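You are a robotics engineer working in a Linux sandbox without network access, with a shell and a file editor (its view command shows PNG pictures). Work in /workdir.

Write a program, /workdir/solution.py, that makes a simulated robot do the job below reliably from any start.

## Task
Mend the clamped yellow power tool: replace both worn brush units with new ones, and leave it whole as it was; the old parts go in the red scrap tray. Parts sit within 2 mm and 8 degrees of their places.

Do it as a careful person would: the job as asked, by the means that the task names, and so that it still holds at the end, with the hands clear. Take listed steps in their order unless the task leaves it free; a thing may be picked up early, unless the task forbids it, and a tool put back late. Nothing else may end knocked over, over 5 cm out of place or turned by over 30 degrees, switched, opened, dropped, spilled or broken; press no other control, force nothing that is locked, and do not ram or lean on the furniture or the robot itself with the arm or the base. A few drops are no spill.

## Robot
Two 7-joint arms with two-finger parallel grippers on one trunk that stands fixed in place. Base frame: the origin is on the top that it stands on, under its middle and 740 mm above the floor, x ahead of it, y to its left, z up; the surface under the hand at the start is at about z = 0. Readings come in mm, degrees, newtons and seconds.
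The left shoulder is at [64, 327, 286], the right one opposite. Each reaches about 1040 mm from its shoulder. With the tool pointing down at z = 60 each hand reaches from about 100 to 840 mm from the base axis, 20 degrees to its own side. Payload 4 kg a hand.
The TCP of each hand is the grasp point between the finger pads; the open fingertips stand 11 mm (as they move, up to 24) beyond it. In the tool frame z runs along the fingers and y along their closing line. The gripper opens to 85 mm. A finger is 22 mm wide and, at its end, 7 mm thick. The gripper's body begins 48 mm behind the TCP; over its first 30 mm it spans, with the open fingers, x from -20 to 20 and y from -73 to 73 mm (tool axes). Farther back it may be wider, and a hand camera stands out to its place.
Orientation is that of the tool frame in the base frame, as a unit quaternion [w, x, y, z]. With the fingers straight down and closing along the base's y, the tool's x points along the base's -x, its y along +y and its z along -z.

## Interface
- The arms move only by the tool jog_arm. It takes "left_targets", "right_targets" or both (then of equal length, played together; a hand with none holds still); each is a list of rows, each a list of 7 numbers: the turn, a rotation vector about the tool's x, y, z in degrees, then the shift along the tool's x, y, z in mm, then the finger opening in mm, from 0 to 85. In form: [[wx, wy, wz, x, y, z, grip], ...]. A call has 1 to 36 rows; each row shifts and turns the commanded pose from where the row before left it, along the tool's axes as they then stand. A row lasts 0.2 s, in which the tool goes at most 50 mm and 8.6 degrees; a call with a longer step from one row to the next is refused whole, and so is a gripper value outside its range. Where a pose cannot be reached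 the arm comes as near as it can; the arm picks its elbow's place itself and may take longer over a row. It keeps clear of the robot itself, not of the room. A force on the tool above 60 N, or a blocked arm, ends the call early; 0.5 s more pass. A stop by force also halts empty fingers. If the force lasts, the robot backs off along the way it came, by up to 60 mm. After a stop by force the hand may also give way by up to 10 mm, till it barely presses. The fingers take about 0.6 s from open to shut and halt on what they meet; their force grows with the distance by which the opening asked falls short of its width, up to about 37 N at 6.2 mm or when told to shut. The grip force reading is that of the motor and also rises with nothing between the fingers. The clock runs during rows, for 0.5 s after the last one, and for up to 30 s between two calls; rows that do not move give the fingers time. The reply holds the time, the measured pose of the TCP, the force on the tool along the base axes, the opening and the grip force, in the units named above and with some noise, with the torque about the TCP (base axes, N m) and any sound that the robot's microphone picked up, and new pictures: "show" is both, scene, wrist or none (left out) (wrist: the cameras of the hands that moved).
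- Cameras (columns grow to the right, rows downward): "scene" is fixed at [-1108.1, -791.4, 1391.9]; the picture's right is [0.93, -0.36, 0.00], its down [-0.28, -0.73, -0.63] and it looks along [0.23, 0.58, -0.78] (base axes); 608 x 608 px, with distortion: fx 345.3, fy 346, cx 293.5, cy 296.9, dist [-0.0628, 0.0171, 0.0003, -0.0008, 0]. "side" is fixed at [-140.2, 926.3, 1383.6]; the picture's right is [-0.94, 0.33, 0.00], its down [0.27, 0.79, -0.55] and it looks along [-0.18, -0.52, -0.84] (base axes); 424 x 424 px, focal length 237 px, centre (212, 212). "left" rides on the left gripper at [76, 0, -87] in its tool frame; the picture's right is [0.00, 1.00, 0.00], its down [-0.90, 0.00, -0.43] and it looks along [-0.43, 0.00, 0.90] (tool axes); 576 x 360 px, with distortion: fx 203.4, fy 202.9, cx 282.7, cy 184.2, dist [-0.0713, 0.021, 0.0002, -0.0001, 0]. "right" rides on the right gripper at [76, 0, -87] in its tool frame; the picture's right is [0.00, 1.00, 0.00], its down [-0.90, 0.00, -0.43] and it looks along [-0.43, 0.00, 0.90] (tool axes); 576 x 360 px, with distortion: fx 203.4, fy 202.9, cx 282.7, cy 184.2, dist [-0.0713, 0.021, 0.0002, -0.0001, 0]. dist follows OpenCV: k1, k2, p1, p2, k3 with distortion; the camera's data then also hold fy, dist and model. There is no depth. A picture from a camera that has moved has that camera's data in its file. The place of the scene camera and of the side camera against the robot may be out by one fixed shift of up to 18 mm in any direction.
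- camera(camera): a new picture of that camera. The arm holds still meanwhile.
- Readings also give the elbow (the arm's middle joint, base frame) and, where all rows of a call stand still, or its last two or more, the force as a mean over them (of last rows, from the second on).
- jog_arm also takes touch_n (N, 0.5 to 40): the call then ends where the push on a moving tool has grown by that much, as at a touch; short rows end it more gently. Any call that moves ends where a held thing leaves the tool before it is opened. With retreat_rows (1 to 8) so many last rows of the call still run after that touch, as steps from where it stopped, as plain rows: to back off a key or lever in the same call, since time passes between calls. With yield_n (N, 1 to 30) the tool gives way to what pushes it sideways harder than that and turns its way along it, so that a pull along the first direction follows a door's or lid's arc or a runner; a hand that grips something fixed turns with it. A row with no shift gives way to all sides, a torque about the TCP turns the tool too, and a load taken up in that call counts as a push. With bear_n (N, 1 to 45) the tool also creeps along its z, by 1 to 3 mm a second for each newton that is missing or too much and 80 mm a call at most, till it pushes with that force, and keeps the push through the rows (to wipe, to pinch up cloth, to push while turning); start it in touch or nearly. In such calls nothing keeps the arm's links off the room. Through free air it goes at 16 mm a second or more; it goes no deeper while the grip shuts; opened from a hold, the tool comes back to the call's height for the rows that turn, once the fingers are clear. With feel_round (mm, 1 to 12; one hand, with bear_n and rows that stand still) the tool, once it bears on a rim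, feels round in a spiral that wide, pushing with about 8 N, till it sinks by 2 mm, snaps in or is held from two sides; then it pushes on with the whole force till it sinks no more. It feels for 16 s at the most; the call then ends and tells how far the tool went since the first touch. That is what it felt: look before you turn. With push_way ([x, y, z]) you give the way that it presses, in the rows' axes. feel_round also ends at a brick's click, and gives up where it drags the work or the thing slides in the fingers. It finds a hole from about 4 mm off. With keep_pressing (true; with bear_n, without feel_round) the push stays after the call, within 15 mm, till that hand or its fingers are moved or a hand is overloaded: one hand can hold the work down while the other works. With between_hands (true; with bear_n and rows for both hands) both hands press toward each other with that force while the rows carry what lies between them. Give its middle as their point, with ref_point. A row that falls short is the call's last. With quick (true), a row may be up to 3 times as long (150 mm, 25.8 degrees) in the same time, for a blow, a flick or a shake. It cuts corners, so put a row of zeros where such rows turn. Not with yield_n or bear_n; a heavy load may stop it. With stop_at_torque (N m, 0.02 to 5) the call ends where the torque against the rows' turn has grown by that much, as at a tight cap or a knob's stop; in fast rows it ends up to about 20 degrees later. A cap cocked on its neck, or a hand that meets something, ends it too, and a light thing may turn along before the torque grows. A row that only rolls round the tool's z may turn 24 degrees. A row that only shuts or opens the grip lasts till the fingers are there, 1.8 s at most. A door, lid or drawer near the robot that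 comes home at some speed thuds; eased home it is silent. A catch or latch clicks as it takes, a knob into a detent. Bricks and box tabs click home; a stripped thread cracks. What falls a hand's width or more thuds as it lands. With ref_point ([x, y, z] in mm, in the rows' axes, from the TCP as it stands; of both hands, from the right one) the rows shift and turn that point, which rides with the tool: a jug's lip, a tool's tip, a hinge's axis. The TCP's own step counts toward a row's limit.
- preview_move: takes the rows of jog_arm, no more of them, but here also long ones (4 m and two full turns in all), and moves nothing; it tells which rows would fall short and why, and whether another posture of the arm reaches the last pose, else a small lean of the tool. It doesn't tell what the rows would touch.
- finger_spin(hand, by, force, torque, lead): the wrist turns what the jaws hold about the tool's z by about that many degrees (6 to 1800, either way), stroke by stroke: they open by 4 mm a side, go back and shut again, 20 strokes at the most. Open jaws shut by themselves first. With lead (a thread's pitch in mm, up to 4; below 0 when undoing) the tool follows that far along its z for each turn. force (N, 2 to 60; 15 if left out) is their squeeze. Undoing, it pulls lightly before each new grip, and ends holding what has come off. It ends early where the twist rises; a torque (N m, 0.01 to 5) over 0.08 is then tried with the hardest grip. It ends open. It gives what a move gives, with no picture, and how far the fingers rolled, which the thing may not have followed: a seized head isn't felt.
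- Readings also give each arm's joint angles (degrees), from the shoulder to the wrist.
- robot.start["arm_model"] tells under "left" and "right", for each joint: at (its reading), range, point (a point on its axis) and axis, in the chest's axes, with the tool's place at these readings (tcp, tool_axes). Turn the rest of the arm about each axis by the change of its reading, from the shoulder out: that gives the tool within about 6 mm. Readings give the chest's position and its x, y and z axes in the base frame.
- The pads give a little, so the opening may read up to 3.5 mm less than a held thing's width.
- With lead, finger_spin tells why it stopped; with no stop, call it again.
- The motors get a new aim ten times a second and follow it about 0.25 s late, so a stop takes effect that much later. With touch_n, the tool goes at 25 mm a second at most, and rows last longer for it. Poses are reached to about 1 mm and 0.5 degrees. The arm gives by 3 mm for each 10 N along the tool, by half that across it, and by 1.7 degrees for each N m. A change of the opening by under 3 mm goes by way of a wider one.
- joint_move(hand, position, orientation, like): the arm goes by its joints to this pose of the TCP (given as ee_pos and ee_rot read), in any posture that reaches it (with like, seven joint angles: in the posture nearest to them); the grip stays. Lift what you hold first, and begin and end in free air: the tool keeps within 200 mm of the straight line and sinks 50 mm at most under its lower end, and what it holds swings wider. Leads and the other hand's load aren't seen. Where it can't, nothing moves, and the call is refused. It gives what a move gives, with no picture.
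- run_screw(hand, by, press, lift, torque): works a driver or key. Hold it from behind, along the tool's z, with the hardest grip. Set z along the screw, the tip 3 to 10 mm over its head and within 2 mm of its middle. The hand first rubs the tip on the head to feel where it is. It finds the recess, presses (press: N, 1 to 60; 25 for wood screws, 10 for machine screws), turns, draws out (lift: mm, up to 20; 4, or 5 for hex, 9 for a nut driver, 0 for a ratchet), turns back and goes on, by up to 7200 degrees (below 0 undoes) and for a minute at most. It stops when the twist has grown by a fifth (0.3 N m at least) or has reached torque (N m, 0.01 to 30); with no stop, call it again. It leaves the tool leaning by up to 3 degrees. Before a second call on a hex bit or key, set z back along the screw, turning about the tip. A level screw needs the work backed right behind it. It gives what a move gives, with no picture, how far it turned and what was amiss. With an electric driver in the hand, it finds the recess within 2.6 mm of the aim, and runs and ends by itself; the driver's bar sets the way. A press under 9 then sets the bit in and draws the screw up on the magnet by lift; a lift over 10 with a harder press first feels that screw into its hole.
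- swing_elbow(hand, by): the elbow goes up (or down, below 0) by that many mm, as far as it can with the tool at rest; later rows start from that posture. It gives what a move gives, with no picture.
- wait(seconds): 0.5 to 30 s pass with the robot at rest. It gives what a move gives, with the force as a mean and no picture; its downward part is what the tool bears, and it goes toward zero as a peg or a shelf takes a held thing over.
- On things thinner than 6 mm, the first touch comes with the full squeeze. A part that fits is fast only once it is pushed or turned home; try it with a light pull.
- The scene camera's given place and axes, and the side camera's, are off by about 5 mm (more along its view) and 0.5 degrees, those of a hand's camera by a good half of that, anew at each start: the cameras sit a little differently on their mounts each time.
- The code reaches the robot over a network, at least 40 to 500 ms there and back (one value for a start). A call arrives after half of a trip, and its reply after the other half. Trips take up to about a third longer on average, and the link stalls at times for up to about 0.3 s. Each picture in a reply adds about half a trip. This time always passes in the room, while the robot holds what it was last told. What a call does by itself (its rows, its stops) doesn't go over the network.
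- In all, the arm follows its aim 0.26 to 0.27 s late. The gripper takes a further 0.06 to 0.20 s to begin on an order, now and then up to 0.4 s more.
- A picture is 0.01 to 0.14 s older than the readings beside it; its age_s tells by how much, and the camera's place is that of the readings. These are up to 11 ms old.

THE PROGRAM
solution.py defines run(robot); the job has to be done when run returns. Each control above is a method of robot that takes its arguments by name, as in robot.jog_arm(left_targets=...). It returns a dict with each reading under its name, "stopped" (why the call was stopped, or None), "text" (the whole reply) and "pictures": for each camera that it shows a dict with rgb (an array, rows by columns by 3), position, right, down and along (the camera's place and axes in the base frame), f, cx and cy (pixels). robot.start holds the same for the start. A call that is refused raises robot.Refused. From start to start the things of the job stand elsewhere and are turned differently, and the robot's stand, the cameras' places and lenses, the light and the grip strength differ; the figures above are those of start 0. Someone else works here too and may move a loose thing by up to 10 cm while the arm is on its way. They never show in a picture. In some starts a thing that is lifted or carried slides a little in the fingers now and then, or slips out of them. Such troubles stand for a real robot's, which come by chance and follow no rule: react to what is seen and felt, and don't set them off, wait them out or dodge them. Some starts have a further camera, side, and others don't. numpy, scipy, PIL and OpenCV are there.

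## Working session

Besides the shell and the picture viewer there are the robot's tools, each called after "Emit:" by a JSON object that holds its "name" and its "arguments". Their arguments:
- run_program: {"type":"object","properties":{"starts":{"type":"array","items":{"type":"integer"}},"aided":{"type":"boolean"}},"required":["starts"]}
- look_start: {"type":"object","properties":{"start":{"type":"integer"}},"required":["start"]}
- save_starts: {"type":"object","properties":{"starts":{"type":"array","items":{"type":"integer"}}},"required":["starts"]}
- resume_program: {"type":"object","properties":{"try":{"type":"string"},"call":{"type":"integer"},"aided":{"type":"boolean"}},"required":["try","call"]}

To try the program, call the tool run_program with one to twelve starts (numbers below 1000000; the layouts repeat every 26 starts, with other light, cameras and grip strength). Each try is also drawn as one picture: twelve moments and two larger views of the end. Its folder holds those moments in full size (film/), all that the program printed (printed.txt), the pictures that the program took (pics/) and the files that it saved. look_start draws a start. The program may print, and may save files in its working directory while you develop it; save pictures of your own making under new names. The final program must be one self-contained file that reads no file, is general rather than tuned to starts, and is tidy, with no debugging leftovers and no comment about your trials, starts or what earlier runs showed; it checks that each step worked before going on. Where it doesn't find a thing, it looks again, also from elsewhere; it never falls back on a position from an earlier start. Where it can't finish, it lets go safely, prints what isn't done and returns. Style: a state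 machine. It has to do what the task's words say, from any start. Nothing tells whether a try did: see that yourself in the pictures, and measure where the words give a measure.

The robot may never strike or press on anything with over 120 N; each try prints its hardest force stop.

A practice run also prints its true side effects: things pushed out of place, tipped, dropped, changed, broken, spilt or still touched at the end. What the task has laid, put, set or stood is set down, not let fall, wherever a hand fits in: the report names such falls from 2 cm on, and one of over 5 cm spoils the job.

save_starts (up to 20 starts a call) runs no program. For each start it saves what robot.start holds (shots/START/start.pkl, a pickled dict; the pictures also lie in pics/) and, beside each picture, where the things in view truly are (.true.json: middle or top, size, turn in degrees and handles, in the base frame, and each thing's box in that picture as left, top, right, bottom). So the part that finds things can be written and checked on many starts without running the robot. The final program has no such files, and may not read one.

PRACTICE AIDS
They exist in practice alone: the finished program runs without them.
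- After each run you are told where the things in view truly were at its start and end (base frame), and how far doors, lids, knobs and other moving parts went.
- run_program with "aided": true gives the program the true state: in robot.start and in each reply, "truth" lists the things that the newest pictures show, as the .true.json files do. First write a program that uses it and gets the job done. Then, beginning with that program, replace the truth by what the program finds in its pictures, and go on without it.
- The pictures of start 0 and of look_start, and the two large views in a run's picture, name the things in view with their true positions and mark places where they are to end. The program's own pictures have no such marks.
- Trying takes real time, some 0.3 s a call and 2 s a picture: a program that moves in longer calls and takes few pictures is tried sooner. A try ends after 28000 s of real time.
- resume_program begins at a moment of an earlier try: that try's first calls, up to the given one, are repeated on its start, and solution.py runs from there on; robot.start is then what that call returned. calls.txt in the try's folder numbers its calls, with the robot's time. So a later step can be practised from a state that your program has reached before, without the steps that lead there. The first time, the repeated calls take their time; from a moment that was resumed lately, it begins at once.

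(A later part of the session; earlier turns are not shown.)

```bash
cd /workdir && cat src/a_base.py src/c_arm.py
```

```text
"""Replaces both brush units of the clamped angle grinder, with the right arm and the camera on it.

Lengths are in mm and angles in degrees; a pose is a 4 x 4 matrix in the base frame unless said otherwise.
"""
import collections
import contextlib
import functools
import itertools
import re

import cv2
import numpy as np
from numpy.linalg import inv, norm
from scipy.optimize import least_squares
from scipy.spatial.transform import Rotation, Slerp
from scipy.special import ndtr


# ---------------------------------------------------------------- geometry

def vec(*values):
    return np.array(values, float)


def unit(v):
    return v / norm(v, axis=-1, keepdims=True)


def turn(*degrees):
    return Rotation.from_rotvec(degrees, degrees=True).as_matrix()


def rotvec(R):
    return Rotation.from_matrix(R[:3, :3]).as_rotvec(degrees=True)


def pose(place=(0, 0, 0), R=np.eye(3)):
    T = np.eye(4)
    T[:3, :3], T[:3, 3] = R, place
    return T


def apply(T, points):
    return np.asarray(points, float) @ T[:3, :3].T + T[:3, 3]


def raised(T, by):
    return pose((0, 0, by)) @ T


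def gap(a, b):
    """The distance and the angle between two poses."""
    return norm(a[:3, 3] - b[:3, 3]), norm(rotvec(inv(a) @ b))


def grid(xs, ys, z):
    return np.stack(np.meshgrid(xs, ys, [z], indexing='ij'), -1)[:, :, 0].astype(float)


def slant(T):
    """By how much a tool points away from straight down."""
    return np.degrees(np.arccos(np.clip(-T[2, 2], -1, 1)))


def tilt(T):
    """By how much a thing is off upright."""
    return 180 - slant(T)


class Shape:
    """A thing made of boxes, each given by its low and its high corner in the thing's own frame."""

    def __init__(self, *boxes):
        self.boxes = [(vec(*low), vec(*high)) for low, high in boxes]
        self.corners = np.array([corner for box in self.boxes for corner in itertools.product(*zip(*box))])
        self.middle = (self.corners.min(0) + self.corners.max(0)) / 2

    def resting(self, R, spot):
        """The pose in which it rests on a spot when turned by R."""
        middle = R @ self.middle
        return pose(spot - (middle[0], middle[1], (self.corners @ R[2]).min()), R)

    def spot(self, T):
        """The spot that it rests on in the pose T."""
        return np.r_[apply(T, self.middle)[:2], apply(T, self.corners)[:, 2].min()]

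    def distance(self, points):
        return np.min([norm(points - np.clip(points, low, high), axis=-1) for low, high in self.boxes], 0)

    def faces(self, eye):
        """The faces seen from a place in the thing's frame, box by box from the back to the front."""
        def order(a, b):
            (low_a, high_a), (low_b, high_b) = self.boxes[a], self.boxes[b]
            k = int(np.argmax(np.r_[low_b - high_a, low_a - high_b]))
            return np.sign(high_a[k] - eye[k] if k < 3 else eye[k - 3] - high_b[k - 3])

        layers = []
        for index in sorted(range(len(self.boxes)), key=functools.cmp_to_key(order)):
            low, high = self.boxes[index]
            quads = []
            for axis in range(3):
                u, v = (axis + 1) % 3, (axis + 2) % 3
                if not low[axis] <= eye[axis] <= high[axis] and min((high - low)[[u, v]]) > 0.1:
                    quad = np.tile(np.clip(eye, low, high), (4, 1))
                    quad[:, u], quad[:, v] = (low[u], high[u], high[u], low[u]), (low[v], low[v], high[v], high[v])
                    quads.append(quad if eye[axis] < low[axis] else quad[::-1])
            if quads:
                layers.append((index, np.array(quads)))
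        return layers

    def paint(self, view, T, pixels, blur, layers=None):
        """How much of each pixel each face fills, the box that each face belongs to, and whether it lies level."""
        layers = layers or self.faces(apply(inv(T), view.eye))
        faces = apply(T, np.concatenate([quads for _, quads in layers]))
        corners = view.project(faces)
        along = unit(np.roll(corners, -1, 1) - corners + 1e-9)
        inward = np.stack([-along[..., 1], along[..., 0]], -1)
        inside = ndtr((inward @ pixels.T - (inward * corners).sum(-1)[..., None]) / blur)
        fill = np.clip(inside[:, :2] + inside[:, 2:] - 1, 0, 1).prod(1)
        first = 0
        for _, quads in layers:
            fill[:first] *= np.clip(1 - fill[first:first + len(quads)].sum(0), 0, 1)
            first += len(quads)
        return fill.T, [index for index, quads in layers for _ in quads], np.ptp(faces[..., 2], axis=1) < 1


class Kind(Shape):
    """A thing to look for. Each part is a box, its colour, and the colours that it may show where it faces up."""

    def __init__(self, name, *parts):
        super().__init__(*[part[:2] for part in parts])
        self.name = name
        self.colours = vec(*[part[2] for part in parts])
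        self.lit = vec(*itertools.product(*[part[3:] or part[2:] for part in parts]))


# ---------------------------------------------------------------- the things of the job

WOOD, RED, BRASS = (150, 125, 88), (160, 32, 36), (130, 98, 34)
GREY, SOOT, BLACK = (95, 92, 86), (58, 54, 50), (38, 38, 38)

# A brush unit's origin is on top of it, over the middle of its body; x points to the carbon.
NEW = Kind('new brush unit',
           ((-6, -7.8, -24.5), (6, 7.8, -8), GREY, GREY, (215, 210, 198)),
           ((-2.3, -7.8, -8), (6, 7.8, -0.01), BRASS, (225, 180, 70)),
           ((-2.3, -7.8, -0.01), (6, 7.8, 0), BRASS, (160, 122, 42), (235, 195, 85), (255, 250, 200)),
           ((6, -3, -8), (6.01, 3, -1.2), BLACK),
           ((6, -3.9, -18.2), (8.7, 3.9, -10.9), BLACK))
WORN = Kind('worn brush unit', ((-6, -7.8, -24.5), (6, 7.8, -8), SOOT), ((-2.3, -7.8, -8), (6, 7.8, 0), SOOT))
TRAY = Kind('scrap tray', ((-55, -42.5, -22), (55, 42.5, 0), RED))
TRAY_FLOOR = 4

# The cover's origin is the middle of its top; x follows the arrow on its label, to the grinder's head.
COVER = Kind('tail cover',
             ((-44.5, -27, -26.3), (44.5, 27, -0.03), (205, 145, 30)),
             ((-21, -11, -0.03), (29, 11, -0.02), (65, 82, 80)),
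             ((-18, -9, -0.02), (14, 9, -0.01), (165, 168, 155)),
             ((17, -4, -0.02), (24, 4, -0.01), (235, 230, 210)))
LABEL = Shape(((-21, -11, -0.01), (29, 11, 0)))
TROUGH = Shape(((-44.5, -28, -5), (44.5, 28, -2)),          # the cover as it looks from below
               ((-44.5, -28, -26.3), (44.5, -25, -5)), ((-44.5, 25, -26.3), (44.5, 28, -5)))
COVER_CROWN = 2.4           # a fingertip meets the cover this far below the label's level
TAIL_LEVEL = 56             # height over the bench of the rim that the cover sits on

# The grinder (board, body, clamp, disc) and its two seated brush units, in the frame of its shut cover.
GRINDER = Shape(((-46, -54, -83), (250, 54, -67)), ((-50, -36, -67), (245, 36, 6)),
                ((75, -50, -67), (100, 50, -22)), ((145, -64, 6), (275, 64, 32)))
POCKETS = [pose((11.3, -18.5, -11.4), turn(0, 0, 90)), pose((11.3, 18.5, -11.4), turn(0, 0, -90))]

UPRIGHT = [np.eye(3)]
UPSIDE_DOWN = [turn(180, 0, 0)]
ANY_SIDE = UPRIGHT + [turn(90, 0, 0), turn(-90, 0, 0), turn(0, 90, 0), turn(0, -90, 0)] + UPSIDE_DOWN
STANCES = {COVER: UPRIGHT + UPSIDE_DOWN, NEW: ANY_SIDE, WORN: ANY_SIDE, TRAY: UPRIGHT}


# ---------------------------------------------------------------- the arm

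DOWN = np.diag([-1., 1., -1.])          # the tool's axes with the fingers down, closing along the base's y
ON_TOP = np.diag([1., -1., -1.])        # the axes of a thing held from above, in the tool's frame
FINGERTIP = 24.1                        # how far the shut fingers reach beyond the TCP
POSTS = vec((64, -327), (0, 0), (64, 327))      # where the arms and the trunk stand
SHOULDER = vec(64, -334, 286)
FOLDED = 255                            # the wrist, 310 behind the TCP, can come no nearer to the shoulder
AHEAD = 520                             # the hand keeps within this x, clear of the wall behind the bench
WRIST = [(45 * np.cos(a), 45 * np.sin(a), z) for a in np.arange(8) * np.pi / 4 for z in (-90, -140, -190)]
HAND = np.r_[grid((-20, 20), np.linspace(-73, 73, 7), -48).reshape(-1, 3), WRIST,
             Shape(((58, -22, -105), (94, 22, -75))).corners]


class Trouble(Exception):
    """A step did not work out."""


class OutOfReach(Trouble):
    """The arm has no way to a pose."""


class NotFound(Trouble):
    """A thing was not seen from anywhere."""


class Slipped(Trouble):
    """What was held has left the fingers."""

    def __init__(self, kind):
        super().__init__(f'the {kind.name} has left the fingers')
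        self.kind = kind


class Arm:
    """The right arm. aim is the pose that it was last told, pose the one that it reads, sound the last one heard."""

    def __init__(self, robot):
        self.robot, self.sound = robot, ''
        self.read(robot.start)
        self.aim, self.grip = self.pose, 85.
        self.load = self.held = self.narrowest = None   # the kind in the fingers, its pose in the tool, its least width
        picture = robot.start['pictures']['right']
        u, _, v = np.linalg.svd(vec(picture['right'], picture['down'], picture['along']).T)
        self.mount = inv(self.pose) @ pose(picture['position'], u @ v)

    def read(self, reply):
        self.pose = pose(reply['right_ee_pos'], Rotation.from_quat(np.roll(reply['right_ee_rot'], -1)).as_matrix())
        self.opening, self.squeeze = reply['right_opening'], reply['right_grasp_force']
        *_, self.sound = self.sound, *re.findall(r'^heard:.*\b(\w+)', reply.get('text', ''), re.MULTILINE)

    def look(self):
        return View(self.robot.camera(camera='right')['pictures']['right'], self.pose, self.mount)

    def rows(self, way):
        steps = [inv(a) @ b for a, b in zip([self.aim, *way], way)]
        return [[*rotvec(step).tolist(), *step[:3, 3].tolist(), float(self.grip)] for step in steps]

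    def preview(self, way):
        return self.robot.preview_move(right_targets=self.rows(way))['text']

    def jog(self, way, **options):
        """Makes one call and tells whether it was stopped."""
        reply = self.robot.jog_arm(right_targets=self.rows(way), **options)
        self.read(reply)
        miss = inv(way[-1]) @ self.pose
        if reply['stopped'] or np.greater(gap(way[-1], self.pose), (3.5, 2.)).any():
            self.aim = self.pose
        elif way[-1] is not self.aim:
            self.aim = way[-1] @ pose(0.25 * miss[:3, 3], turn(*0.25 * rotvec(miss)))
        if self.load and (self.squeeze < 6 or self.opening < self.narrowest - 1.5):
            lost, self.load = self.load, None
            raise Slipped(lost)
        return bool(reply['stopped'])

    def paced(self, way, pace):
        """Poses along a way, one for each row: at most pace apart, and ever closer towards the end."""
        way = np.array([self.aim, *way])
        lengths = [max(np.multiply(gap(a, b), (1, pace / 8))) + 1e-3 for a, b in zip(way, way[1:])]
        marks = np.cumsum([0] + lengths)
        sizes = []
        while sum(sizes) < marks[-1]:
            sizes.append(min(pace, 1.5 * 1.8 ** len(sizes)))
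        at = np.minimum(np.cumsum(sizes[::-1]) / sum(sizes), 1) * marks[-1]
        places = np.transpose([np.interp(at, marks, way[:, k, 3]) for k in range(3)])
        return list(map(pose, places, Slerp(marks, Rotation.from_matrix(way[:, :3, :3]))(at).as_matrix()))

    def follow(self, way, pace, **options):
        """Goes along a way, in as many calls as it takes, and tells whether it was stopped."""
        poses = self.paced(way, pace)
        return any(self.jog(poses[first:first + 36], **options) for first in range(0, len(poses), 36))

    def move(self, *way, pace=35):
        """Goes along a way through free air; if it is held up, it goes back."""
        if all(max(gap(self.aim, T)) < 0.7 for T in way):
            return
        way = [self.aim, *way]
        if self.follow(way[1:], pace) or np.greater(gap(way[-1], self.pose), (8, 4)).any():
            passed = max(1, np.argmin([sum(gap(T, self.pose)) for T in way]))
            self.follow(way[:passed][::-1], pace / 2)
            raise OutOfReach('the arm was held up on its way')

    def touch(self, goal, force, pace=4):
        """Goes towards a pose until it meets that force; tells how far short of the pose it ends."""
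        way = unit(goal[:3, 3] - self.aim[:3, 3])
        self.follow([goal], pace, touch_n=force)
        return (goal - self.pose)[:3, 3] @ way

    def descend(self, goal):
        """Goes straight to a pose; downwards it feels its way."""
        start = self.aim
        if start[2, 3] < goal[2, 3] + 3:
            self.move(goal)
        elif self.touch(goal, 8, pace=5) > 3:
            self.move(start, pace=12)
            raise OutOfReach('the hand met something on its way down')

    def feel_round(self):
        self.jog([self.aim] * 4, bear_n=10, feel_round=4)
        self.aim = self.pose

    def back_off(self, by, pace=12):
        self.move(self.aim @ pose((0, 0, -by)), pace=pace)

    def set_fingers(self, opening):
        self.load = None
        if opening != self.grip:
            self.grip = opening
            self.jog([self.aim] * 3)

    def let_go(self):
        self.set_fingers(min(self.opening + 16, 85))
        self.back_off(30)

    def grasp(self, kind, held, narrowest, widest):
        """Shuts the fingers and tells whether they hold a thing of that width; if not, they open again."""
        before = self.grip
        self.set_fingers(max(narrowest - 8, 2))
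        self.jog([self.aim] * 2)
        if self.squeeze > 8 and narrowest < self.opening < widest:
            self.load, self.held, self.narrowest = kind, held, narrowest
        else:
            self.set_fingers(before)
        return self.load is not None

    def outline(self):
        """Points on the hand and on what it holds, in the tool's frame."""
        half = self.opening / 2 + 8
        fingers = Shape(((-11, -half, -25), (11, half, FINGERTIP))).corners
        return np.vstack([HAND, fingers] + ([apply(self.held, self.load.corners)] if self.load else []))
```

```bash
cd /workdir && cat src/d_skills.py src/e_job.py
```

```text
# ---------------------------------------------------------------- grips

# tool is the tool's pose in the thing's frame, held the thing's pose in the tool once the pads have squared it.
Grip = collections.namedtuple('Grip', 'tool held narrowest widest')

COVER_GRIP = pose((0, 0, -4.4), ON_TOP)
UNIT_GRIP = pose((2.5, 0, 16), ON_TOP)


def cover_grips(T):
    """Ways to take the cover by its sides, those that are fit for closing it first."""
    tools = [inv(COVER_GRIP) @ pose(R=turn(0, pitch, 0)) for pitch in (0, 12, -12)]
    tools += [pose(COVER.middle, turn(0, 0, side) @ turn(0, pitch, 0) @ ON_TOP) @ pose((0, 0, -14))
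              for pitch, side in itertools.product((0, -45, -90, 180, 135), (0, 180))]
    return [Grip(tool, inv(tool), 50, 62) for tool in tools if slant(T @ tool) < 50]


def unit_grips(T):
    """Ways to take a brush unit from the bench, those that are fit for seating it first."""
    grips = []
    for pitch, side, roll in itertools.product((0, 45, -45, 90, -90, 135, -135), (0, 180, 90, -90),
                                               (0, 10, -10, 18, -18, 25, -25)):
        tip, narrowest = ((-2.5, 0, -8.1), 13) if pitch == side == 0 else ((0, 0, -14), 10)
        square, tool = [pose(tip, turn(0, 0, side) @ turn(0, pitch, 0) @ turn(angle, 0, 0) @ ON_TOP)
                        @ pose((0, 0, -FINGERTIP)) for angle in (0, roll)]
        if slant(T @ tool) < 50 and abs((T @ square)[2, 1]) < 0.3:
            headroom = apply(T @ tool, grid((-11, 11), (-20, 20), FINGERTIP))[..., 2].min() - NEW.spot(T)[2]
            back = pose((0, 0, max(0, 1.5 - headroom) / (T @ tool)[2, 2]))
            grips.append(Grip(tool @ back, inv(square @ back), narrowest, 19))
    return grips


def scrap_grips(T):
    """Ways to pick up a worn unit however it lies; the pads square it as they shut."""
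    heading = np.degrees(np.arctan2(*T[1::-1, np.argmin(abs(T[2, :3]) + (0.1, 0.1, 0))]))
    grips = []
    for lean, yaw in itertools.product((0, -18, 18, -35, 35), (0, 180, 90, 270, 45, 135, 225, 315)):
        tip = WORN.spot(T) + (0, 0, 1.5 + 11 * abs(np.sin(np.radians(lean))))
        tool = inv(T) @ pose(tip, turn(0, 0, heading + yaw) @ turn(0, lean, 0) @ ON_TOP) @ pose((0, 0, -FINGERTIP))
        grips.append(Grip(tool, inv(tool), 9.5, 30))
    return grips


def pocket_grips():
    """A seated unit is taken by its cap, with the camera over either side of it."""
    return [Grip(tool, inv(tool), 11, 19) for tool in (inv(UNIT_GRIP) @ pose(R=turn(0, 0, yaw)) for yaw in (0, 180))]


GRIPS = {COVER: cover_grips, NEW: unit_grips, WORN: scrap_grips}
OPENING = {COVER: 72, NEW: 32, WORN: 42}        # how wide the fingers are as they come down round a loose thing


def leanings(T, angles):
    """A pose leant about its origin by these angles, first the ways that take the wrist off the robot's body."""
    def room(leant):
        return norm(apply(leant, (0, 0, -150))[:2] - POSTS, axis=1).min()

    for angle in angles:
        axes = np.arange(8 if angle else 1) * np.pi / 4
        turns = [turn(angle * np.cos(axis), angle * np.sin(axis), 0) for axis in axes]
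        yield from sorted((pose(T[:3, 3], R @ T[:3, :3]) for R in turns), key=room, reverse=True)[:4]


def turnings(start, goal, shares):
    """Ways to turn the tool: its z takes the shortest arc, and it rolls either way round, evenly, late or early."""
    arc = unit(np.cross(start[:, 2], goal[:, 2]) + 1e-9) * np.degrees(np.arccos(min(start[:, 2] @ goal[:, 2], 1)))
    roll = rotvec(start.T @ turn(*-arc) @ goal)[2]
    ways = list(itertools.product((shares, 2 * shares - 1, 2 * shares), (roll, roll - 360 * np.sign(roll))))
    for timing, angle in ways if abs(roll) > 45 else ways[:1]:
        yield [turn(*share * arc) @ start @ turn(0, 0, part * angle) for share, part in zip(shares, timing.clip(0, 1))]


# ---------------------------------------------------------------- skills

# Pairs of poses to search from: high over the bench, and looking back at what stands by the robot's feet.
HIGH_LOOKOUTS = [[pose((x, y + shift, 330), DOWN) for shift in (40, -40)]
                 for x, y in ((230, -20), (420, -20), (250, -330), (250, 220))]
BACK_LOOKOUT = [pose((115, y, 215), turn(roll, 15, 0) @ ON_TOP) for y, roll in ((-10, 10), (75, 0))]


class Skills:
    """Getting about, finding things, taking and leaving them."""

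    def __init__(self, robot):
        self.arm = Arm(robot)
        self.home = None                                        # the shut cover's pose, which places the grinder
        self.bench = None
        self.places = {COVER: [], NEW: [], WORN: [], TRAY: []}  # the spots where each kind was last seen
        self.untouched = []                                     # views from lookouts before anything was moved
        self.misses = []                                        # the spots that did not turn out as they looked
        self.trail = []                                         # the poses that the hand has looked from

    def clearance(self, points):
        """How near points come to the grinder and to the large things on the bench."""
        if self.home is None:
            return np.inf
        return min(GRINDER.distance(apply(inv(self.home), points)).min(), self.bench.clearance(points))

    def fits(self, T):
        """Whether a pose leaves room for the hand and for the elbow."""
        outline, wrist = apply(T, self.arm.outline()), apply(T, (0, 0, -310))
        return (self.clearance(np.vstack([outline, wrist - (0, 0, 60)])) > 4 and apply(T, HAND)[:, 2].min() > 12
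                and max(*outline[:, 0], wrist[0] + 50) < AHEAD and norm(wrist - SHOULDER) > FOLDED)

    def better_grips(self, kind, T):
        """The grips on a thing that there is room for and that are nearer to its top than the last one."""
        return sorted((grip for grip in GRIPS[kind](T) if slant(grip.tool) < slant(self.arm.held) - 30
                       and self.fits(T @ grip.tool)), key=lambda grip: slant(grip.tool))

    def missed(self, spot, within):
        return sum(norm(miss[:2] - spot[:2]) < within for miss in self.misses)

    def routes(self, goal):
        """Ways from above the hand to above a pose, in front of the trunk, each one level and then staying low."""
        start, outline = self.arm.aim, self.arm.outline()
        shares = np.linspace(0, 1, 17)
        places = np.outer(1 - shares, start[:2, 3]) + np.outer(shares, goal[:2, 3])
        radius = min(*norm(places[[0, -1]], axis=1), 170)
        places[1:-1, 0] = np.maximum(places[1:-1, 0], np.sqrt(np.maximum(radius ** 2 - places[1:-1, 1] ** 2, 0)))
        apart = norm(places - places[:, None], axis=-1)
        for turns in turnings(start[:3, :3], goal[:3, :3], shares):
            way = [pose((*place, 0), R) for place, R in zip(places, turns)]
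            lowest = max(min(start[2, 3], goal[2, 3]), 110 if np.greater(gap(way[0], way[-1]), (80, 45)).any() else 0)
            floors = [next(level for level in itertools.count(lowest, 6)
                           if self.clearance(apply(raised(T, level), outline)) >= 12) for T in way]
            high, low = max(start[2, 3], goal[2, 3], *floors), (floors - np.maximum(apart - 15, 0)).max(1)
            yield [raised(T, high) for T in way]
            if low.min() < high - 15:
                yield list(map(raised, way, low))

    def go(self, goals, above=0., opening=None):
        """Goes to so far above the first of these poses that is in reach, and tells which that is."""
        arm = self.arm
        for index, goal in enumerate(goals):
            stop = raised(goal, above)
            for way in self.routes(stop):
                verdict = arm.preview([*way, stop, goal])
                if 'no clear posture' in verdict:
                    break
                if 'every row is in reach' in verdict:
                    arm.move(way[0])
                    if opening is not None:
                        arm.set_fingers(opening)
                    arm.move(*way[1:])
                    arm.descend(stop)
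                    return index
        raise OutOfReach('the place is out of reach')

    def look_from(self, goals, opening=None):
        self.go(goals, opening=opening)
        self.trail.append(self.arm.aim)
        return self.arm.look()

    def look_at(self, spot, far):
        """A view of a spot, from that far off or else from further."""
        return self.look_from(filter(self.fits, (
            T @ pose((-35, 0, -far - more)) for more, yaw in itertools.product((0, 40, 80), (0, -90))
            for T in leanings(pose(spot, turn(0, 0, yaw) @ DOWN), (0, 22)))))

    def views_from(self, poses):
        """A view from each of the poses that is in reach."""
        views = []
        for T in poses:
            with contextlib.suppress(OutOfReach):
                views.append(self.look_from([T], None if self.arm.load else 85))
        return views

    def credible(self, view, kind, hits, least):
        """The hits that are not far off, hidden or part of something else, marked down for misses near them."""
        others = [spot for other in (TRAY, COVER) if other is not kind for spot in self.places[other][:1]]
        kept = []
        for likeness, T in hits:
            middle = apply(T, kind.middle)
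            sight_line = np.linspace(middle, middle + 70 * (view.eye - middle) / (view.eye - middle)[2], 15)
            hidden = (middle[2] < TAIL_LEVEL or tilt(T) > 45) and self.clearance(sight_line) <= 0
            apart = all(norm(middle - spot) > 56 for spot in others)
            likeness -= 0.1 * self.missed(middle, 15)
            if likeness >= least and norm(middle) < 620 and apart and not hidden:
                kept.append((likeness, T))
        return distinct(kept, kind)

    def suggested(self, views, kind):
        """The spots where far views seem to show a kind, first those that they agree on best.

        From afar, what is dark or has fallen over can be told from the bench's marks only by its being new there.
        """
        def support(spot):
            return sum(likeness - 0.5 for likeness, T in hits if norm(kind.spot(T) - spot) < 12)

        hits = []
        for view in views:
            seen = [] if kind is WORN else scan(view, kind, 0, 0.5)
            for before in self.untouched:
                if max(gap(before.hand, view.hand)) < 5:
                    seen += [(likeness + 0.2, T) for spot in changes(before, view, kind)
                             for likeness, T in match(view, kind, spot, 15, 0.3, yaw_step=30)]
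            hits += self.credible(view, kind, seen, 0.5)
        spots = sorted((kind.spot(T) for _, T in distinct(hits, kind)), key=support, reverse=True)
        return [spot for spot in spots[:3] if support(spot) > 0.07]

    def leads(self, kind):
        """Spots to look at: where a kind was last seen, then wherever wider views suggest."""
        while self.places[kind]:
            yield self.places[kind][0]
            last = self.places[kind].pop(0)
            if kind is not WORN:
                with contextlib.suppress(OutOfReach):
                    yield from self.suggested([self.look_at(last, 220)], kind)
        for lookout in [HIGH_LOOKOUTS[0], BACK_LOOKOUT] + ([] if kind is WORN else HIGH_LOOKOUTS[1:]):
            yield from self.suggested(self.views_from(lookout), kind)

    def locate(self, kind):
        """A close view of a kind, and the poses that it shows it in: clearly near a lead, or fairly right at it."""
        for spot in self.leads(kind):
            with contextlib.suppress(OutOfReach):
                view = self.look_at(spot, 95)
                for reach, least in (20 if kind is WORN else 60, 0.6), (12, 0.48):
                    if hits := self.credible(view, kind, match(view, kind, spot, reach, least), least):
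                        self.places[kind] = ([kind.spot(T) for _, T in hits]
                                             + [old for old in self.places[kind] if norm(old - spot) > reach])
                        return view, [T for _, T in hits]
        raise NotFound(f'no {kind.name} is to be seen')

    def examine(self, kind, T, earlier):
        """The exact pose of a thing right under the hand, from a new view and an earlier one."""
        view = self.arm.look()
        for _, seen in match(view, kind, kind.spot(T), 14, 0.48, yaw_step=10)[:1]:
            seen, explained = refine([earlier, view], kind, seen, (3, 3, 3, *8 * abs(seen[2, :3]).round()))
            if explained > 0.55:
                return seen
        self.misses.append(kind.spot(T))
        raise Trouble(f'the {kind.name} is not where it was seen')

    def take(self, kind, hover, in_the_open):
        """Finds a loose thing, grasps it and lifts it off its ground; in the open every grip has room."""
        arm = self.arm
        view, found = self.locate(kind)
        for _ in range(3):
            options = [(T, grip) for grips in itertools.zip_longest(*map(GRIPS[kind], found))
                       for T, grip in zip(found, grips) if grip]
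            roomy = [(T, grip) for T, grip in options if in_the_open or self.fits(T @ grip.tool)]
            options = roomy + options if kind is COVER else roomy
            try:
                seen, grip = options[self.go([T @ grip.tool for T, grip in options], hover, OPENING[kind])]
            except OutOfReach:
                self.misses += map(kind.spot, found)
                raise
            found = [T := self.examine(kind, seen, view)]
            if gap(T, seen)[1] < 20:
                break
        else:
            raise Trouble(f'the views disagree on how the {kind.name} lies')
        self.reach_for(kind, T, grip, hover)
        upward = abs(T[2, :3]).round()
        there, explained = refine([arm.look()], kind, T, (*2 - 2 * upward, *4 * upward))
        if explained < 0.4 or gap(there, T)[0] > 4:
            raise Trouble(f'the {kind.name} is not between the fingers')
        self.seize(kind, T, grip)
        arm.move(raised(arm.aim, 14), pace=4)

    def pick_up(self, kind, T, grips):
        """Takes a thing whose pose is known with the first of these grips that there is room for."""
        grips = [grip for grip in grips if self.fits(T @ grip.tool)]
        grip = grips[self.go([T @ grip.tool for grip in grips], 20, OPENING[kind])]
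        self.reach_for(kind, T, grip, 20)
        self.seize(kind, T, grip)
        self.arm.move(raised(self.arm.aim, 14), pace=4)

    def reach_for(self, kind, T, grip, hover):
        """Brings the open fingers round a thing; one that lies over can be gripped above a low rim next to it."""
        self.arm.move(raised(T @ grip.tool, hover), pace=8)
        if self.arm.touch(T @ grip.tool, 4) > (7 if tilt(T) > 45 else 3):
            self.misses.append(kind.spot(T))
            raise Trouble(f'the fingers met something on their way to the {kind.name}')

    def seize(self, kind, T, grip):
        """Shuts the fingers on a thing in the pose T, which centres it between them."""
< truncated lines 279-303 >
...-------------------------------------------------------------- the job

# Poses of the tool, in the cover's frame, that show the grinder from many sides.
SIGHTS = [pose((5, -40, 90), turn(0, 0, 90) @ ON_TOP),
          pose((50, -40, 80), turn(0, 20, 0) @ turn(0, 0, 90) @ ON_TOP),
          pose((-35, 0, 90), ON_TOP),
          pose((-50, 0, 70), turn(0, -15, 0) @ ON_TOP),
          pose((0, 0, 41), ON_TOP)]
OVER_TAIL = pose((-35, 0, 68), ON_TOP)
PARKING = vec(310, -320, 0)     # things are set aside on bare bench near here, in front of the right shoulder
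MOST_STEPS, MOST_TROUBLES = 90, 12


class Job(Skills):
    """The state machine. Each state is a method; next_state picks the one that the job's status calls for."""

    def __init__(self, robot):
        super().__init__(robot)
        self.failures = (Trouble, robot.Refused)
        self.overview = None                # views of the bench from high above
        self.calibrated = False
        self.shut = None                    # the shut cover's pose as it looks from the hand that grips it
        self.cover = 'shut'                 # shut, astray, parked or on
        self.pockets = ['worn', 'worn']     # worn, empty, loose, jammed or new
        self.scrapped, self.lost = 0, 0     # worn units seen in the tray, and those not found again
        self.soot = 0                       # the area that the former fill
        self.checks = []                    # states that are due as soon as the hand is empty
        self.regrip = False                 # what is held has to be set down and taken anew
        self.laid = None                    # the kind and the pose of a thing laid down on its way to upright
        self.stuck = False                  # the arm has found no way on from where it is

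    def run(self):
        troubles = 0
        for _ in range(MOST_STEPS):
            state = self.next_state()
            if state is None or troubles > MOST_TROUBLES:
                break
            try:
                state()
            except self.failures as trouble:
                print(f'{state.__name__}: {trouble}')
                troubles += 4 if isinstance(trouble, NotFound) else 1
                self.stuck = isinstance(trouble, OutOfReach)
                if not self.stuck:
                    self.laid = None
                if isinstance(trouble, Slipped):
                    self.note_slip(trouble.kind)
        self.leave()
        self.report()

    def next_state(self):
        load, mended = self.arm.load, self.pockets == ['new', 'new']
        if self.stuck:
            return self.retreat
        if not self.calibrated:
            return self.find_grinder if self.home is None else self.survey
        if load is COVER:
            return self.close_cover if mended and not self.regrip else self.set_aside
        if load is NEW:
            return self.set_aside if self.regrip else self.seat_unit
        if load is WORN:
            return self.scrap_unit
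        if self.laid:
            return self.take_again
        if not mended and self.cover != 'parked':
            return self.open_cover if self.cover == 'shut' else self.fetch_cover
        if 'loose' in self.pockets:
            return self.press_unit
        if self.checks:
            return self.checks[0]
        if self.scrapped + self.lost + self.pockets.count('worn') < 2:
            return self.gather_unit
        if 'worn' in self.pockets or 'jammed' in self.pockets:
            return self.pull_unit
        if not mended:
            return self.fetch_unit
        return {'parked': self.fetch_cover, 'astray': self.fetch_cover, 'on': self.press_cover}.get(self.cover)

    def note_slip(self, kind):
        below = apply(self.arm.pose @ self.arm.held, kind.middle) * (1, 1, 0)
        self.places[kind].insert(0, below)
        if kind is COVER:
            self.cover = 'astray'
            on_grinder = below + (0, 0, TAIL_LEVEL)
            if GRINDER.distance(apply(inv(self.home), on_grinder)) < 10:
                self.places[COVER].insert(0, on_grinder)
        elif kind is NEW:
            self.checks = [self.check_pockets]

    # ------------------------------------------------------------ states

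    def retreat(self):
        """Goes back to where the hand last looked from, and each further time to an earlier such place."""
        while self.stuck and self.trail:
            T = self.trail.pop()
            if max(gap(T, self.arm.aim)) > 10 and self.fits(T):
                with contextlib.suppress(OutOfReach):
                    self.go([T])
                    self.stuck = False
        self.stuck = False

    def find_grinder(self):
        for views in filter(None, map(self.views_from, HIGH_LOOKOUTS)):
            for _, rough in scan(views[0], COVER, TAIL_LEVEL, 0.42)[:4]:
                for _, T in match(views[0], COVER, COVER.spot(rough), 15, 0.42, yaw_step=5, stances=UPRIGHT)[:1]:
                    T, explained = refine(views, COVER, T, (4, 4, 0, 0, 0, 5))
                    if explained > 0.85:
                        self.home, self.bench, self.overview = T, Bench(views, T), views
                        return
        raise NotFound('the grinder is not to be seen')

    def survey(self):
        """Looks at the grinder from many sides, which calibrates the camera and shows the spares and the tray."""
        near, back = self.views_from(self.home @ sight for sight in SIGHTS), self.views_from(BACK_LOOKOUT)
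        mount, support = calibrate(self.overview + near + back, self.arm.mount)
        home, explained = refine(near + back, COVER, self.home, (4, 4, 3, 0, 0, 3))
        if support < 100 or explained < 0.85:
            self.home = None
            raise Trouble('the views of the grinder do not agree')
        self.arm.mount, self.home, self.shut, self.calibrated = mount, home, home, True
        for kind in NEW, TRAY:
            self.places[kind] = self.suggested(self.overview[:1] + back, kind)
        self.untouched = self.overview + back

    def open_cover(self):
        arm, grip = self.arm, cover_grips(self.home)[0]
        self.go([self.home @ grip.tool], 30, opening=85)
        self.reach_for(COVER, self.home, grip, 30)
        self.seize(COVER, self.home, grip)
        self.shut = self.cover_in_hand()
        self.cover, self.checks = 'astray', [self.check_pockets]
        arm.move(raised(arm.aim, 14), pace=3)
        arm.move(raised(arm.aim, 20), pace=8)

    def cover_in_hand(self):
        arm = self.arm
        T, explained = refine([arm.look()], COVER, arm.pose @ arm.held, (3, 1, 3, 3, 3, 2))
        if explained < 0.7 or np.greater(gap(T, arm.pose @ arm.held), (12, 10)).any():
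            self.regrip = True
            raise Trouble('the cover sits badly in the fingers')
        arm.held = inv(arm.pose) @ T
        return T

    def set_aside(self):
        """Stands what is held on bare bench; if this grip doesn't allow that, it is laid ready for another."""
        def tools(spot, stance):
            places = [kind.resting(self.home[:3, :3] @ turn(0, 0, yaw) @ stance, spot) for yaw in (0, 90, 180, 270)]
            return sorted((tool for T in places if slant(tool := T @ inv(arm.held)) < 52 and self.fits(tool)
                           and (tilt(T) < 1 or self.better_grips(kind, T))), key=lambda tool: gap(tool, arm.aim)[1])

        arm, kind = self.arm, self.arm.load
        spots = Bench.SPOTS[::8, ::8].reshape(-1, 3)
        room = np.minimum(self.bench.room[::8, ::8].ravel(), AHEAD - spots[:, 0])
        for taken in self.places[COVER][:self.cover == 'parked'] + self.places[NEW] + self.misses:
            room = np.minimum(room, norm((spots - taken)[:, :2], axis=1) - 30)
        merit = np.minimum(room, 90) - 0.1 * norm(spots - PARKING, axis=1)
        in_view = (spot for spot in spots[np.argsort(-merit)] if self.fits(pose(spot + (35, 0, 95), DOWN)))
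        usable = filter(any, ([tools(spot, stance) for stance in ANY_SIDE] for spot in itertools.islice(in_view, 40)))
        T = self.set_down([tool for by_spot in zip(*itertools.islice(usable, 4)) for some in by_spot for tool in some])
        self.places[kind].insert(0, kind.spot(T))
        if tilt(T) > 45:
            self.laid = kind, T
        elif kind is COVER:
            self.cover = 'parked'

    def take_again(self):
        self.pick_up(*self.laid, self.better_grips(*self.laid))
        self.laid = None

    def check_pockets(self):
        view = self.look_from([self.home @ OVER_TAIL])
        for index, pocket in enumerate(POCKETS):
            seen = content(view, self.home, pocket)
            if seen != 'new':
                self.pockets[index] = seen
            elif self.pockets[index] not in ('new', 'jammed'):
                self.pockets[index] = 'loose'
        self.checks.pop(0)

    def pull_unit(self):
        index = next(index for index, state in enumerate(self.pockets) if state in ('worn', 'jammed'))
        kind, pocket = WORN if self.pockets[index] == 'worn' else NEW, self.home @ POCKETS[index]
        grips = sorted(pocket_grips(), key=lambda grip: gap(pocket @ grip.tool, pose(R=DOWN))[1])
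        grip = grips[self.go([pocket @ grip.tool for grip in grips], 20, opening=30)]
        self.checks = [self.check_pockets]
        self.reach_for(kind, pocket, grip, 20)
        self.seize(kind, pocket, grip)
        self.pockets[index], self.regrip = 'empty', kind is NEW
        if kind is WORN:
            self.checks.insert(0, self.check_tray)
        self.arm.move(raised(self.arm.aim, 15), pace=3)

    def scrap_unit(self):
        arm = self.arm
        view, (tray, *_) = self.locate(TRAY)
        taken = soot(view, tray)
        spots = [TRAY.spot(tray) + (shift, 0, TRAY_FLOOR) for shift in (17, -17)]
        spot = min(spots, key=lambda spot: (self.missed(spot, 20), (norm(taken - spot, axis=1) < 20).sum() // 50))
        goals = []
        for T in leanings(pose(spot, DOWN), (0, 14, 26, 34)):
            middle, lowest = apply(T @ arm.held, WORN.middle), apply(T, arm.outline())[:, 2].min()
            goals.append(pose(spot - (*middle[:2], lowest)) @ T)
        self.set_down(list(filter(self.fits, goals)))

    def check_tray(self):
        view, (tray, *_) = self.locate(TRAY)
        area = len(soot(view, tray))
        if area > self.soot + 100:
            self.scrapped, self.soot = self.scrapped + 1, area
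        self.checks.pop(0)

    def gather_unit(self):
        """Picks up a worn unit that is neither in its pocket nor in the tray."""
        try:
            _, (T, *_) = self.locate(WORN)
        except NotFound:
            self.lost += 1
            raise
        self.misses.append(WORN.spot(T))
        self.pick_up(WORN, T, scrap_grips(T))
        self.checks = [self.check_tray]

    def fetch_unit(self):
        self.take(NEW, hover=20, in_the_open=self.regrip)
        self.regrip = gap(self.arm.held, UNIT_GRIP)[1] > 1

    def seat_unit(self):
        arm, index = self.arm, self.pockets.index('empty')
        pocket = self.home @ POCKETS[index]
        self.go([pocket @ inv(arm.held)], 32)
        seen = inv(arm.pose) @ fit([arm.look()], NEW, arm.pose @ arm.held, (0, 0, 3, 6, 0, 0), margin=-1.5)[0]
        askew = gap(seen, arm.held)[1] > 2.5
        arm.held = seen if askew else pose(seen[:3, 3], arm.held[:3, :3])
        goal = pocket @ inv(arm.held)
        arm.move(raised(goal, 15), pace=5)
        if arm.touch(raised(goal, -3), 6, pace=2) > 7:
            arm.back_off(1.5)
            arm.feel_round()
        if arm.pose[2, 3] > goal[2, 3] + 4:
            self.regrip = True
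            arm.back_off(15, pace=4)
            raise Trouble('the new unit did not go into its pocket')
        arm.touch(raised(arm.aim, -5), 10, pace=1)
        arm.set_fingers(28)
        self.pockets[index] = 'loose'
        arm.back_off(15)

    def press_unit(self):
        """Presses a unit home, and tells by its height whether it is."""
        index = self.pockets.index('loose')
        goals = [raised(self.home @ POCKETS[index] @ grip.tool, FINGERTIP - UNIT_GRIP[2, 3]) for grip in pocket_grips()]
        proud = self.press(sorted(goals, key=lambda T: gap(T, self.arm.aim)[1]), 12)
        self.pockets[index] = 'jammed' if proud > 1.8 else 'new' if proud > -3.5 else 'empty'
        self.checks = [self.check_pockets]
        if self.pockets[index] != 'new':
            raise Trouble(f'the new unit is {proud:+.1f} mm off its seat')

    def fetch_cover(self):
        self.cover = 'astray'
        self.take(COVER, hover=45, in_the_open=self.regrip)
        self.regrip = gap(self.arm.held, COVER_GRIP)[1] > 20

    def close_cover(self):
        """Lowers the cover along the housing's edge and pushes it till it snaps."""
        def tool(back, up):
            return self.shut @ pose((-back, 0, up)) @ inv(arm.held)

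        arm = self.arm
        self.go([tool(5, 0)], 40)
        self.cover_in_hand()
        arm.move(tool(1, 26), pace=5)
        if arm.touch(tool(0, 8), 5, pace=3) > 3 or arm.touch(tool(0, -8), 15, pace=1.5) > 11:
            self.regrip = True
            arm.move(tool(0, 35), pace=4)
            raise Trouble('the cover did not go down on its rim')
        arm.set_fingers(74)
        self.cover, self.places[COVER] = 'on', [COVER.spot(self.home)]
        arm.back_off(35)

    def press_cover(self):
        """Presses the cover home, and tells whether it is by its height, by its catch's last sound and by sight."""
        proud = self.press([self.home @ pose((0, 0, FINGERTIP - COVER_CROWN), ON_TOP)], 17)
        seen, explained = refine([self.look_from([self.home @ OVER_TAIL])], COVER, self.home, (3, 3, 0, 0, 0, 3))
        if not -3 < proud < 1.5 or self.arm.sound == 'pop' or explained < 0.8 or max(gap(seen, self.home)) > 1.5:
            self.cover = 'astray'
            raise Trouble('the cover has not snapped home')
        self.cover = 'shut'

    # ------------------------------------------------------------ the end

    def leave(self):
        """Sets down whatever is still held and takes the hand clear."""
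        arm = self.arm
        if arm.load:
            with contextlib.suppress(*self.failures):
                self.set_aside()
        with contextlib.suppress(*self.failures):
            if arm.load:
                arm.touch(raised(arm.aim, -arm.aim[2, 3]), 3)
                arm.let_go()
            self.go(HIGH_LOOKOUTS[0])
            arm.set_fingers(85)

    def report(self):
        undone = [what for what, left in (
            (f'{2 - self.scrapped} worn unit(s) not in the scrap tray', self.scrapped < 2),
            (f"{2 - self.pockets.count('new')} new unit(s) not seated", self.pockets != ['new', 'new']),
            ('the cover is not shut', self.cover != 'shut')) if left]
        print('Not done: ' + '; '.join(undone) if undone else
              'Done: both brush units are new, the worn ones are in the scrap tray and the cover is shut.')


def run(robot):
    Job(robot).run()
```

```bash
cd /workdir && tail -32 src/d_skills.py && cat dev/trace.py && cat dev/margins.py
```

```text
    def reach_for(self, kind, T, grip, hover):
        """Brings the open fingers round a thing; one that lies over can be gripped above a low rim next to it."""
        self.arm.move(raised(T @ grip.tool, hover), pace=8)
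        if self.arm.touch(T @ grip.tool, 4) > (7 if tilt(T) > 45 else 3):
            self.misses.append(kind.spot(T))
            raise Trouble(f'the fingers met something on their way to the {kind.name}')

    def seize(self, kind, T, grip):
        """Shuts the fingers on a thing in the pose T, which centres it between them."""
        off = (inv(self.arm.pose) @ T - inv(grip.tool))[:3, 3] * (1, 0, 1)
        if not self.arm.grasp(kind, pose(off) @ grip.held, grip.narrowest, grip.widest):
            self.misses.append(kind.spot(T))
            raise Trouble(f'the fingers did not get hold of the {kind.name}')
        self.places[kind] = [spot for spot in self.places[kind] if norm(spot - kind.spot(T)) > 20]

    def set_down(self, goals):
        """Lowers what is held until it touches, at the first of these poses that is in reach; gives its pose."""
        arm = self.arm
        slide = min(FINGERTIP - apply(arm.held, arm.load.corners)[:, 2].min(), 22)      # the most that it can hang low
        goal = goals[self.go(goals, slide + 14)]
        if not 1.5 < arm.touch(raised(goal, -22), 3, pace=3) < 25 + slide:
            self.misses.append(goal[:3, 3])
            raise Trouble(f'the {arm.load.name} did not meet the ground where it should')
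        arm.let_go()
        return goal @ arm.held

    def press(self, goals, force):
        """Presses with shut fingers at the first of these poses in reach; tells how far above it they stop."""
        goal = goals[self.go(goals, 10, opening=0)]
        proud = self.arm.touch(raised(goal, -8), force, pace=1.5) - 8
        self.arm.back_off(15)
        return proud


# ================================================================ development trace (not part of the program)
import pickle as _pickle, time as _time, traceback as _tb
np.set_printoptions(suppress=True, linewidth=250, precision=2)
_F = open('log.txt', 'w'); _LOG = []; _S = dict(state='', truth=[], t=0, n=0)
def _p(*a): print(*a, file=_F, flush=True)
def _d(T): return f'{T[:3,3].round(1)} yaw {np.degrees(np.arctan2(T[1,0],T[0,0])):.1f} z{T[:3,2].round(2)}'
class _Proxy:
    def __init__(s, robot): s.r = robot; s.start = robot.start; s.Refused = robot.Refused; s.job = None; s.no = 0
    def preview_move(s, **k):
        rep = s.r.preview_move(**k); _S['n'] += 1
        if 'every row is in reach' not in rep['text']: s.no += 1; s.why = rep['text'][:160].replace('\n', ' ')
        return rep
    def jog_arm(s, **k):
        if s.no: _p('      previews refused', s.no, s.why); s.no = 0
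        k = _meddle(s, k)
        rep = s.r.jog_arm(**k); _S['n'] += 1; _S['t'] = rep['time']
        T = pose(rep['right_ee_pos'], Rotation.from_quat(np.roll(rep['right_ee_rot'], -1)).as_matrix())
        heard = ' '.join(l for l in rep['text'].split('\n') if l.startswith('heard'))
        _p(f"   #{_S['n']} t{rep['time']:.0f} n{len(k['right_targets'])}", {a: b for a, b in k.items() if a != 'right_targets'} or '', _d(T), 'f', rep['right_force'], 'open', rep['right_opening'], rep['right_grasp_force'], (rep['stopped'] or '')[:40], heard)
        return rep
    def camera(s, **k):
        rep = s.r.camera(**k); _S['n'] += 1; a = s.job.arm
        _LOG.append(dict(tag=_S['state'], pic=rep['pictures']['right'], p=a.pose[:3, 3], R=a.pose[:3, :3], mount=a.mount, held=a.held, truth=rep.get('truth', [])))
        _p('   look', len(_LOG) - 1, *[f"| {t['name'][:4]} {t.get('centre')} y{t.get('yaw')} t{t.get('tilt')}" for t in rep.get('truth', []) if 'brush' in t['name'] or 'cover' in t['name'] or 'red scrap' in t['name']])
        return rep
def _meddle(proxy, k): return k
def _spy(name, show):
    f = globals()[name]
    def g(*a, **k):
        r = f(*a, **k); line = show(r, *a)
        if line: _p('      ' + name, line)
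        return r
    globals()[name] = g
_spy('fit', lambda r, views, shape, T, *a: f'{len(views)}v {_d(r[0])} q {r[1]:.2f} moved {(inv(T) @ r[0])[:3,3].round(1)}')
_spy('calibrate', lambda r, *a: f'{r[1]}')
_spy('content', lambda r, *a: r)
_spy('soot', lambda r, *a: f'{len(r)}')
_spy('match', lambda r, view, kind, spot, reach, *a: reach in (12, 14, 20, 60) and f'{kind.name} ' + ' | '.join(f'{l:.2f} {_d(T)}' for l, T in r[:4]) or '')
_spy('scan', lambda r, view, kind, *a: f'{kind.name} ' + ' | '.join(f'{l:.2f} {T[:2,3].round()}' for l, T in r[:6]))
_spy('changes', lambda r, a, b, kind: f'{kind.name} ' + ' '.join(str(s[:2].round()) for s in r))
def run(robot):
    proxy = _Proxy(robot); job = proxy.job = Job(proxy); t0 = _time.time()
    nxt, prs = job.next_state, job.press
    def next_state():
        st = nxt(); _S['state'] = st.__name__ if st else 'end'
        _p(f"== {_S['state']} cover={job.cover} {job.pockets} scrapped={job.scrapped} real {_time.time() - t0:.0f}", ' '.join(k.name[:4] + str(np.round(v)[:, :2].astype(int).tolist()).replace(' ', '') for k, v in job.places.items() if v))
        return st
    def press(*a):
        r = prs(*a); _p(f'      proud {r:.2f}'); return r
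    sug = job.suggested
    def suggested(*a):
        r = sug(*a); _p('      suggested', a[1].name, *[s[:2].round() for s in r]); return r
    job.next_state, job.press, job.suggested = next_state, press, suggested
    _setup(job)
    try: job.run()
    except Exception: _p(_tb.format_exc()); print(_tb.format_exc()[-600:])
    finally: _pickle.dump(_LOG, open('log.pkl', 'wb'))
def _setup(job): pass
import sys, glob, re, collections, numpy as np
S=collections.defaultdict(list)
for f in [f for p in sys.argv[1:] for f in sorted(glob.glob(p+'/log.txt'))]:
    st=''; k=0; tag=f.split('/')[1]
    for l in open(f):
        if l.startswith('=='): st=l.split()[1]; k=0; S['n '+st].append((1,tag)); continue
        if m:=re.search(r'proud (\S+)',l): S['proud '+st].append((float(m[1]),tag))
        if m:=re.search(r'calibrate (\d+)',l): S['calib'].append((int(m[1]),tag))
        if m:=re.search(r'fit (\d+)v .* q (\S+) moved \[(.*)\]',l):
            S[f'q {st} {m[1]}v'].append((float(m[2]),tag)); S[f'moved {st} {m[1]}v'].append((np.linalg.norm([float(x) for x in m[3].split()]),tag))
        if m:=re.search(r'match (\w+) \w+ (?:unit )?(0\.\d+)',l): S[f'match {st} {m[1]}'].append((float(m[2]),tag))
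        if 'feel_round' in l: S['feel'].append((1,tag))
        if m:=re.search(r'soot (\d+)',l): S['soot '+st].append((int(m[1]),tag))
        if m:=re.search(r"'touch_n': (\d+)\} \[\s*(\S+)\s+(\S+)\s+(\S+)\s*\].*stopped",l): S[f'stop z {st} {m[1]}N'].append((float(m[4]),tag))
        if 'snap' in l or 'click' in l: S['heard '+st].append((1,tag))
for k in sorted(S):
    v=sorted(S[k]); a=np.array([x for x,_ in v])
    print(f'{k:32s} n={len(v):3d}' + ('' if k[0] in 'nfh' else f' min {a[0]:.2f} ({v[0][1]}) med {np.median(a):.2f} max {a[-1]:.2f} ({v[-1][1]})'))
```

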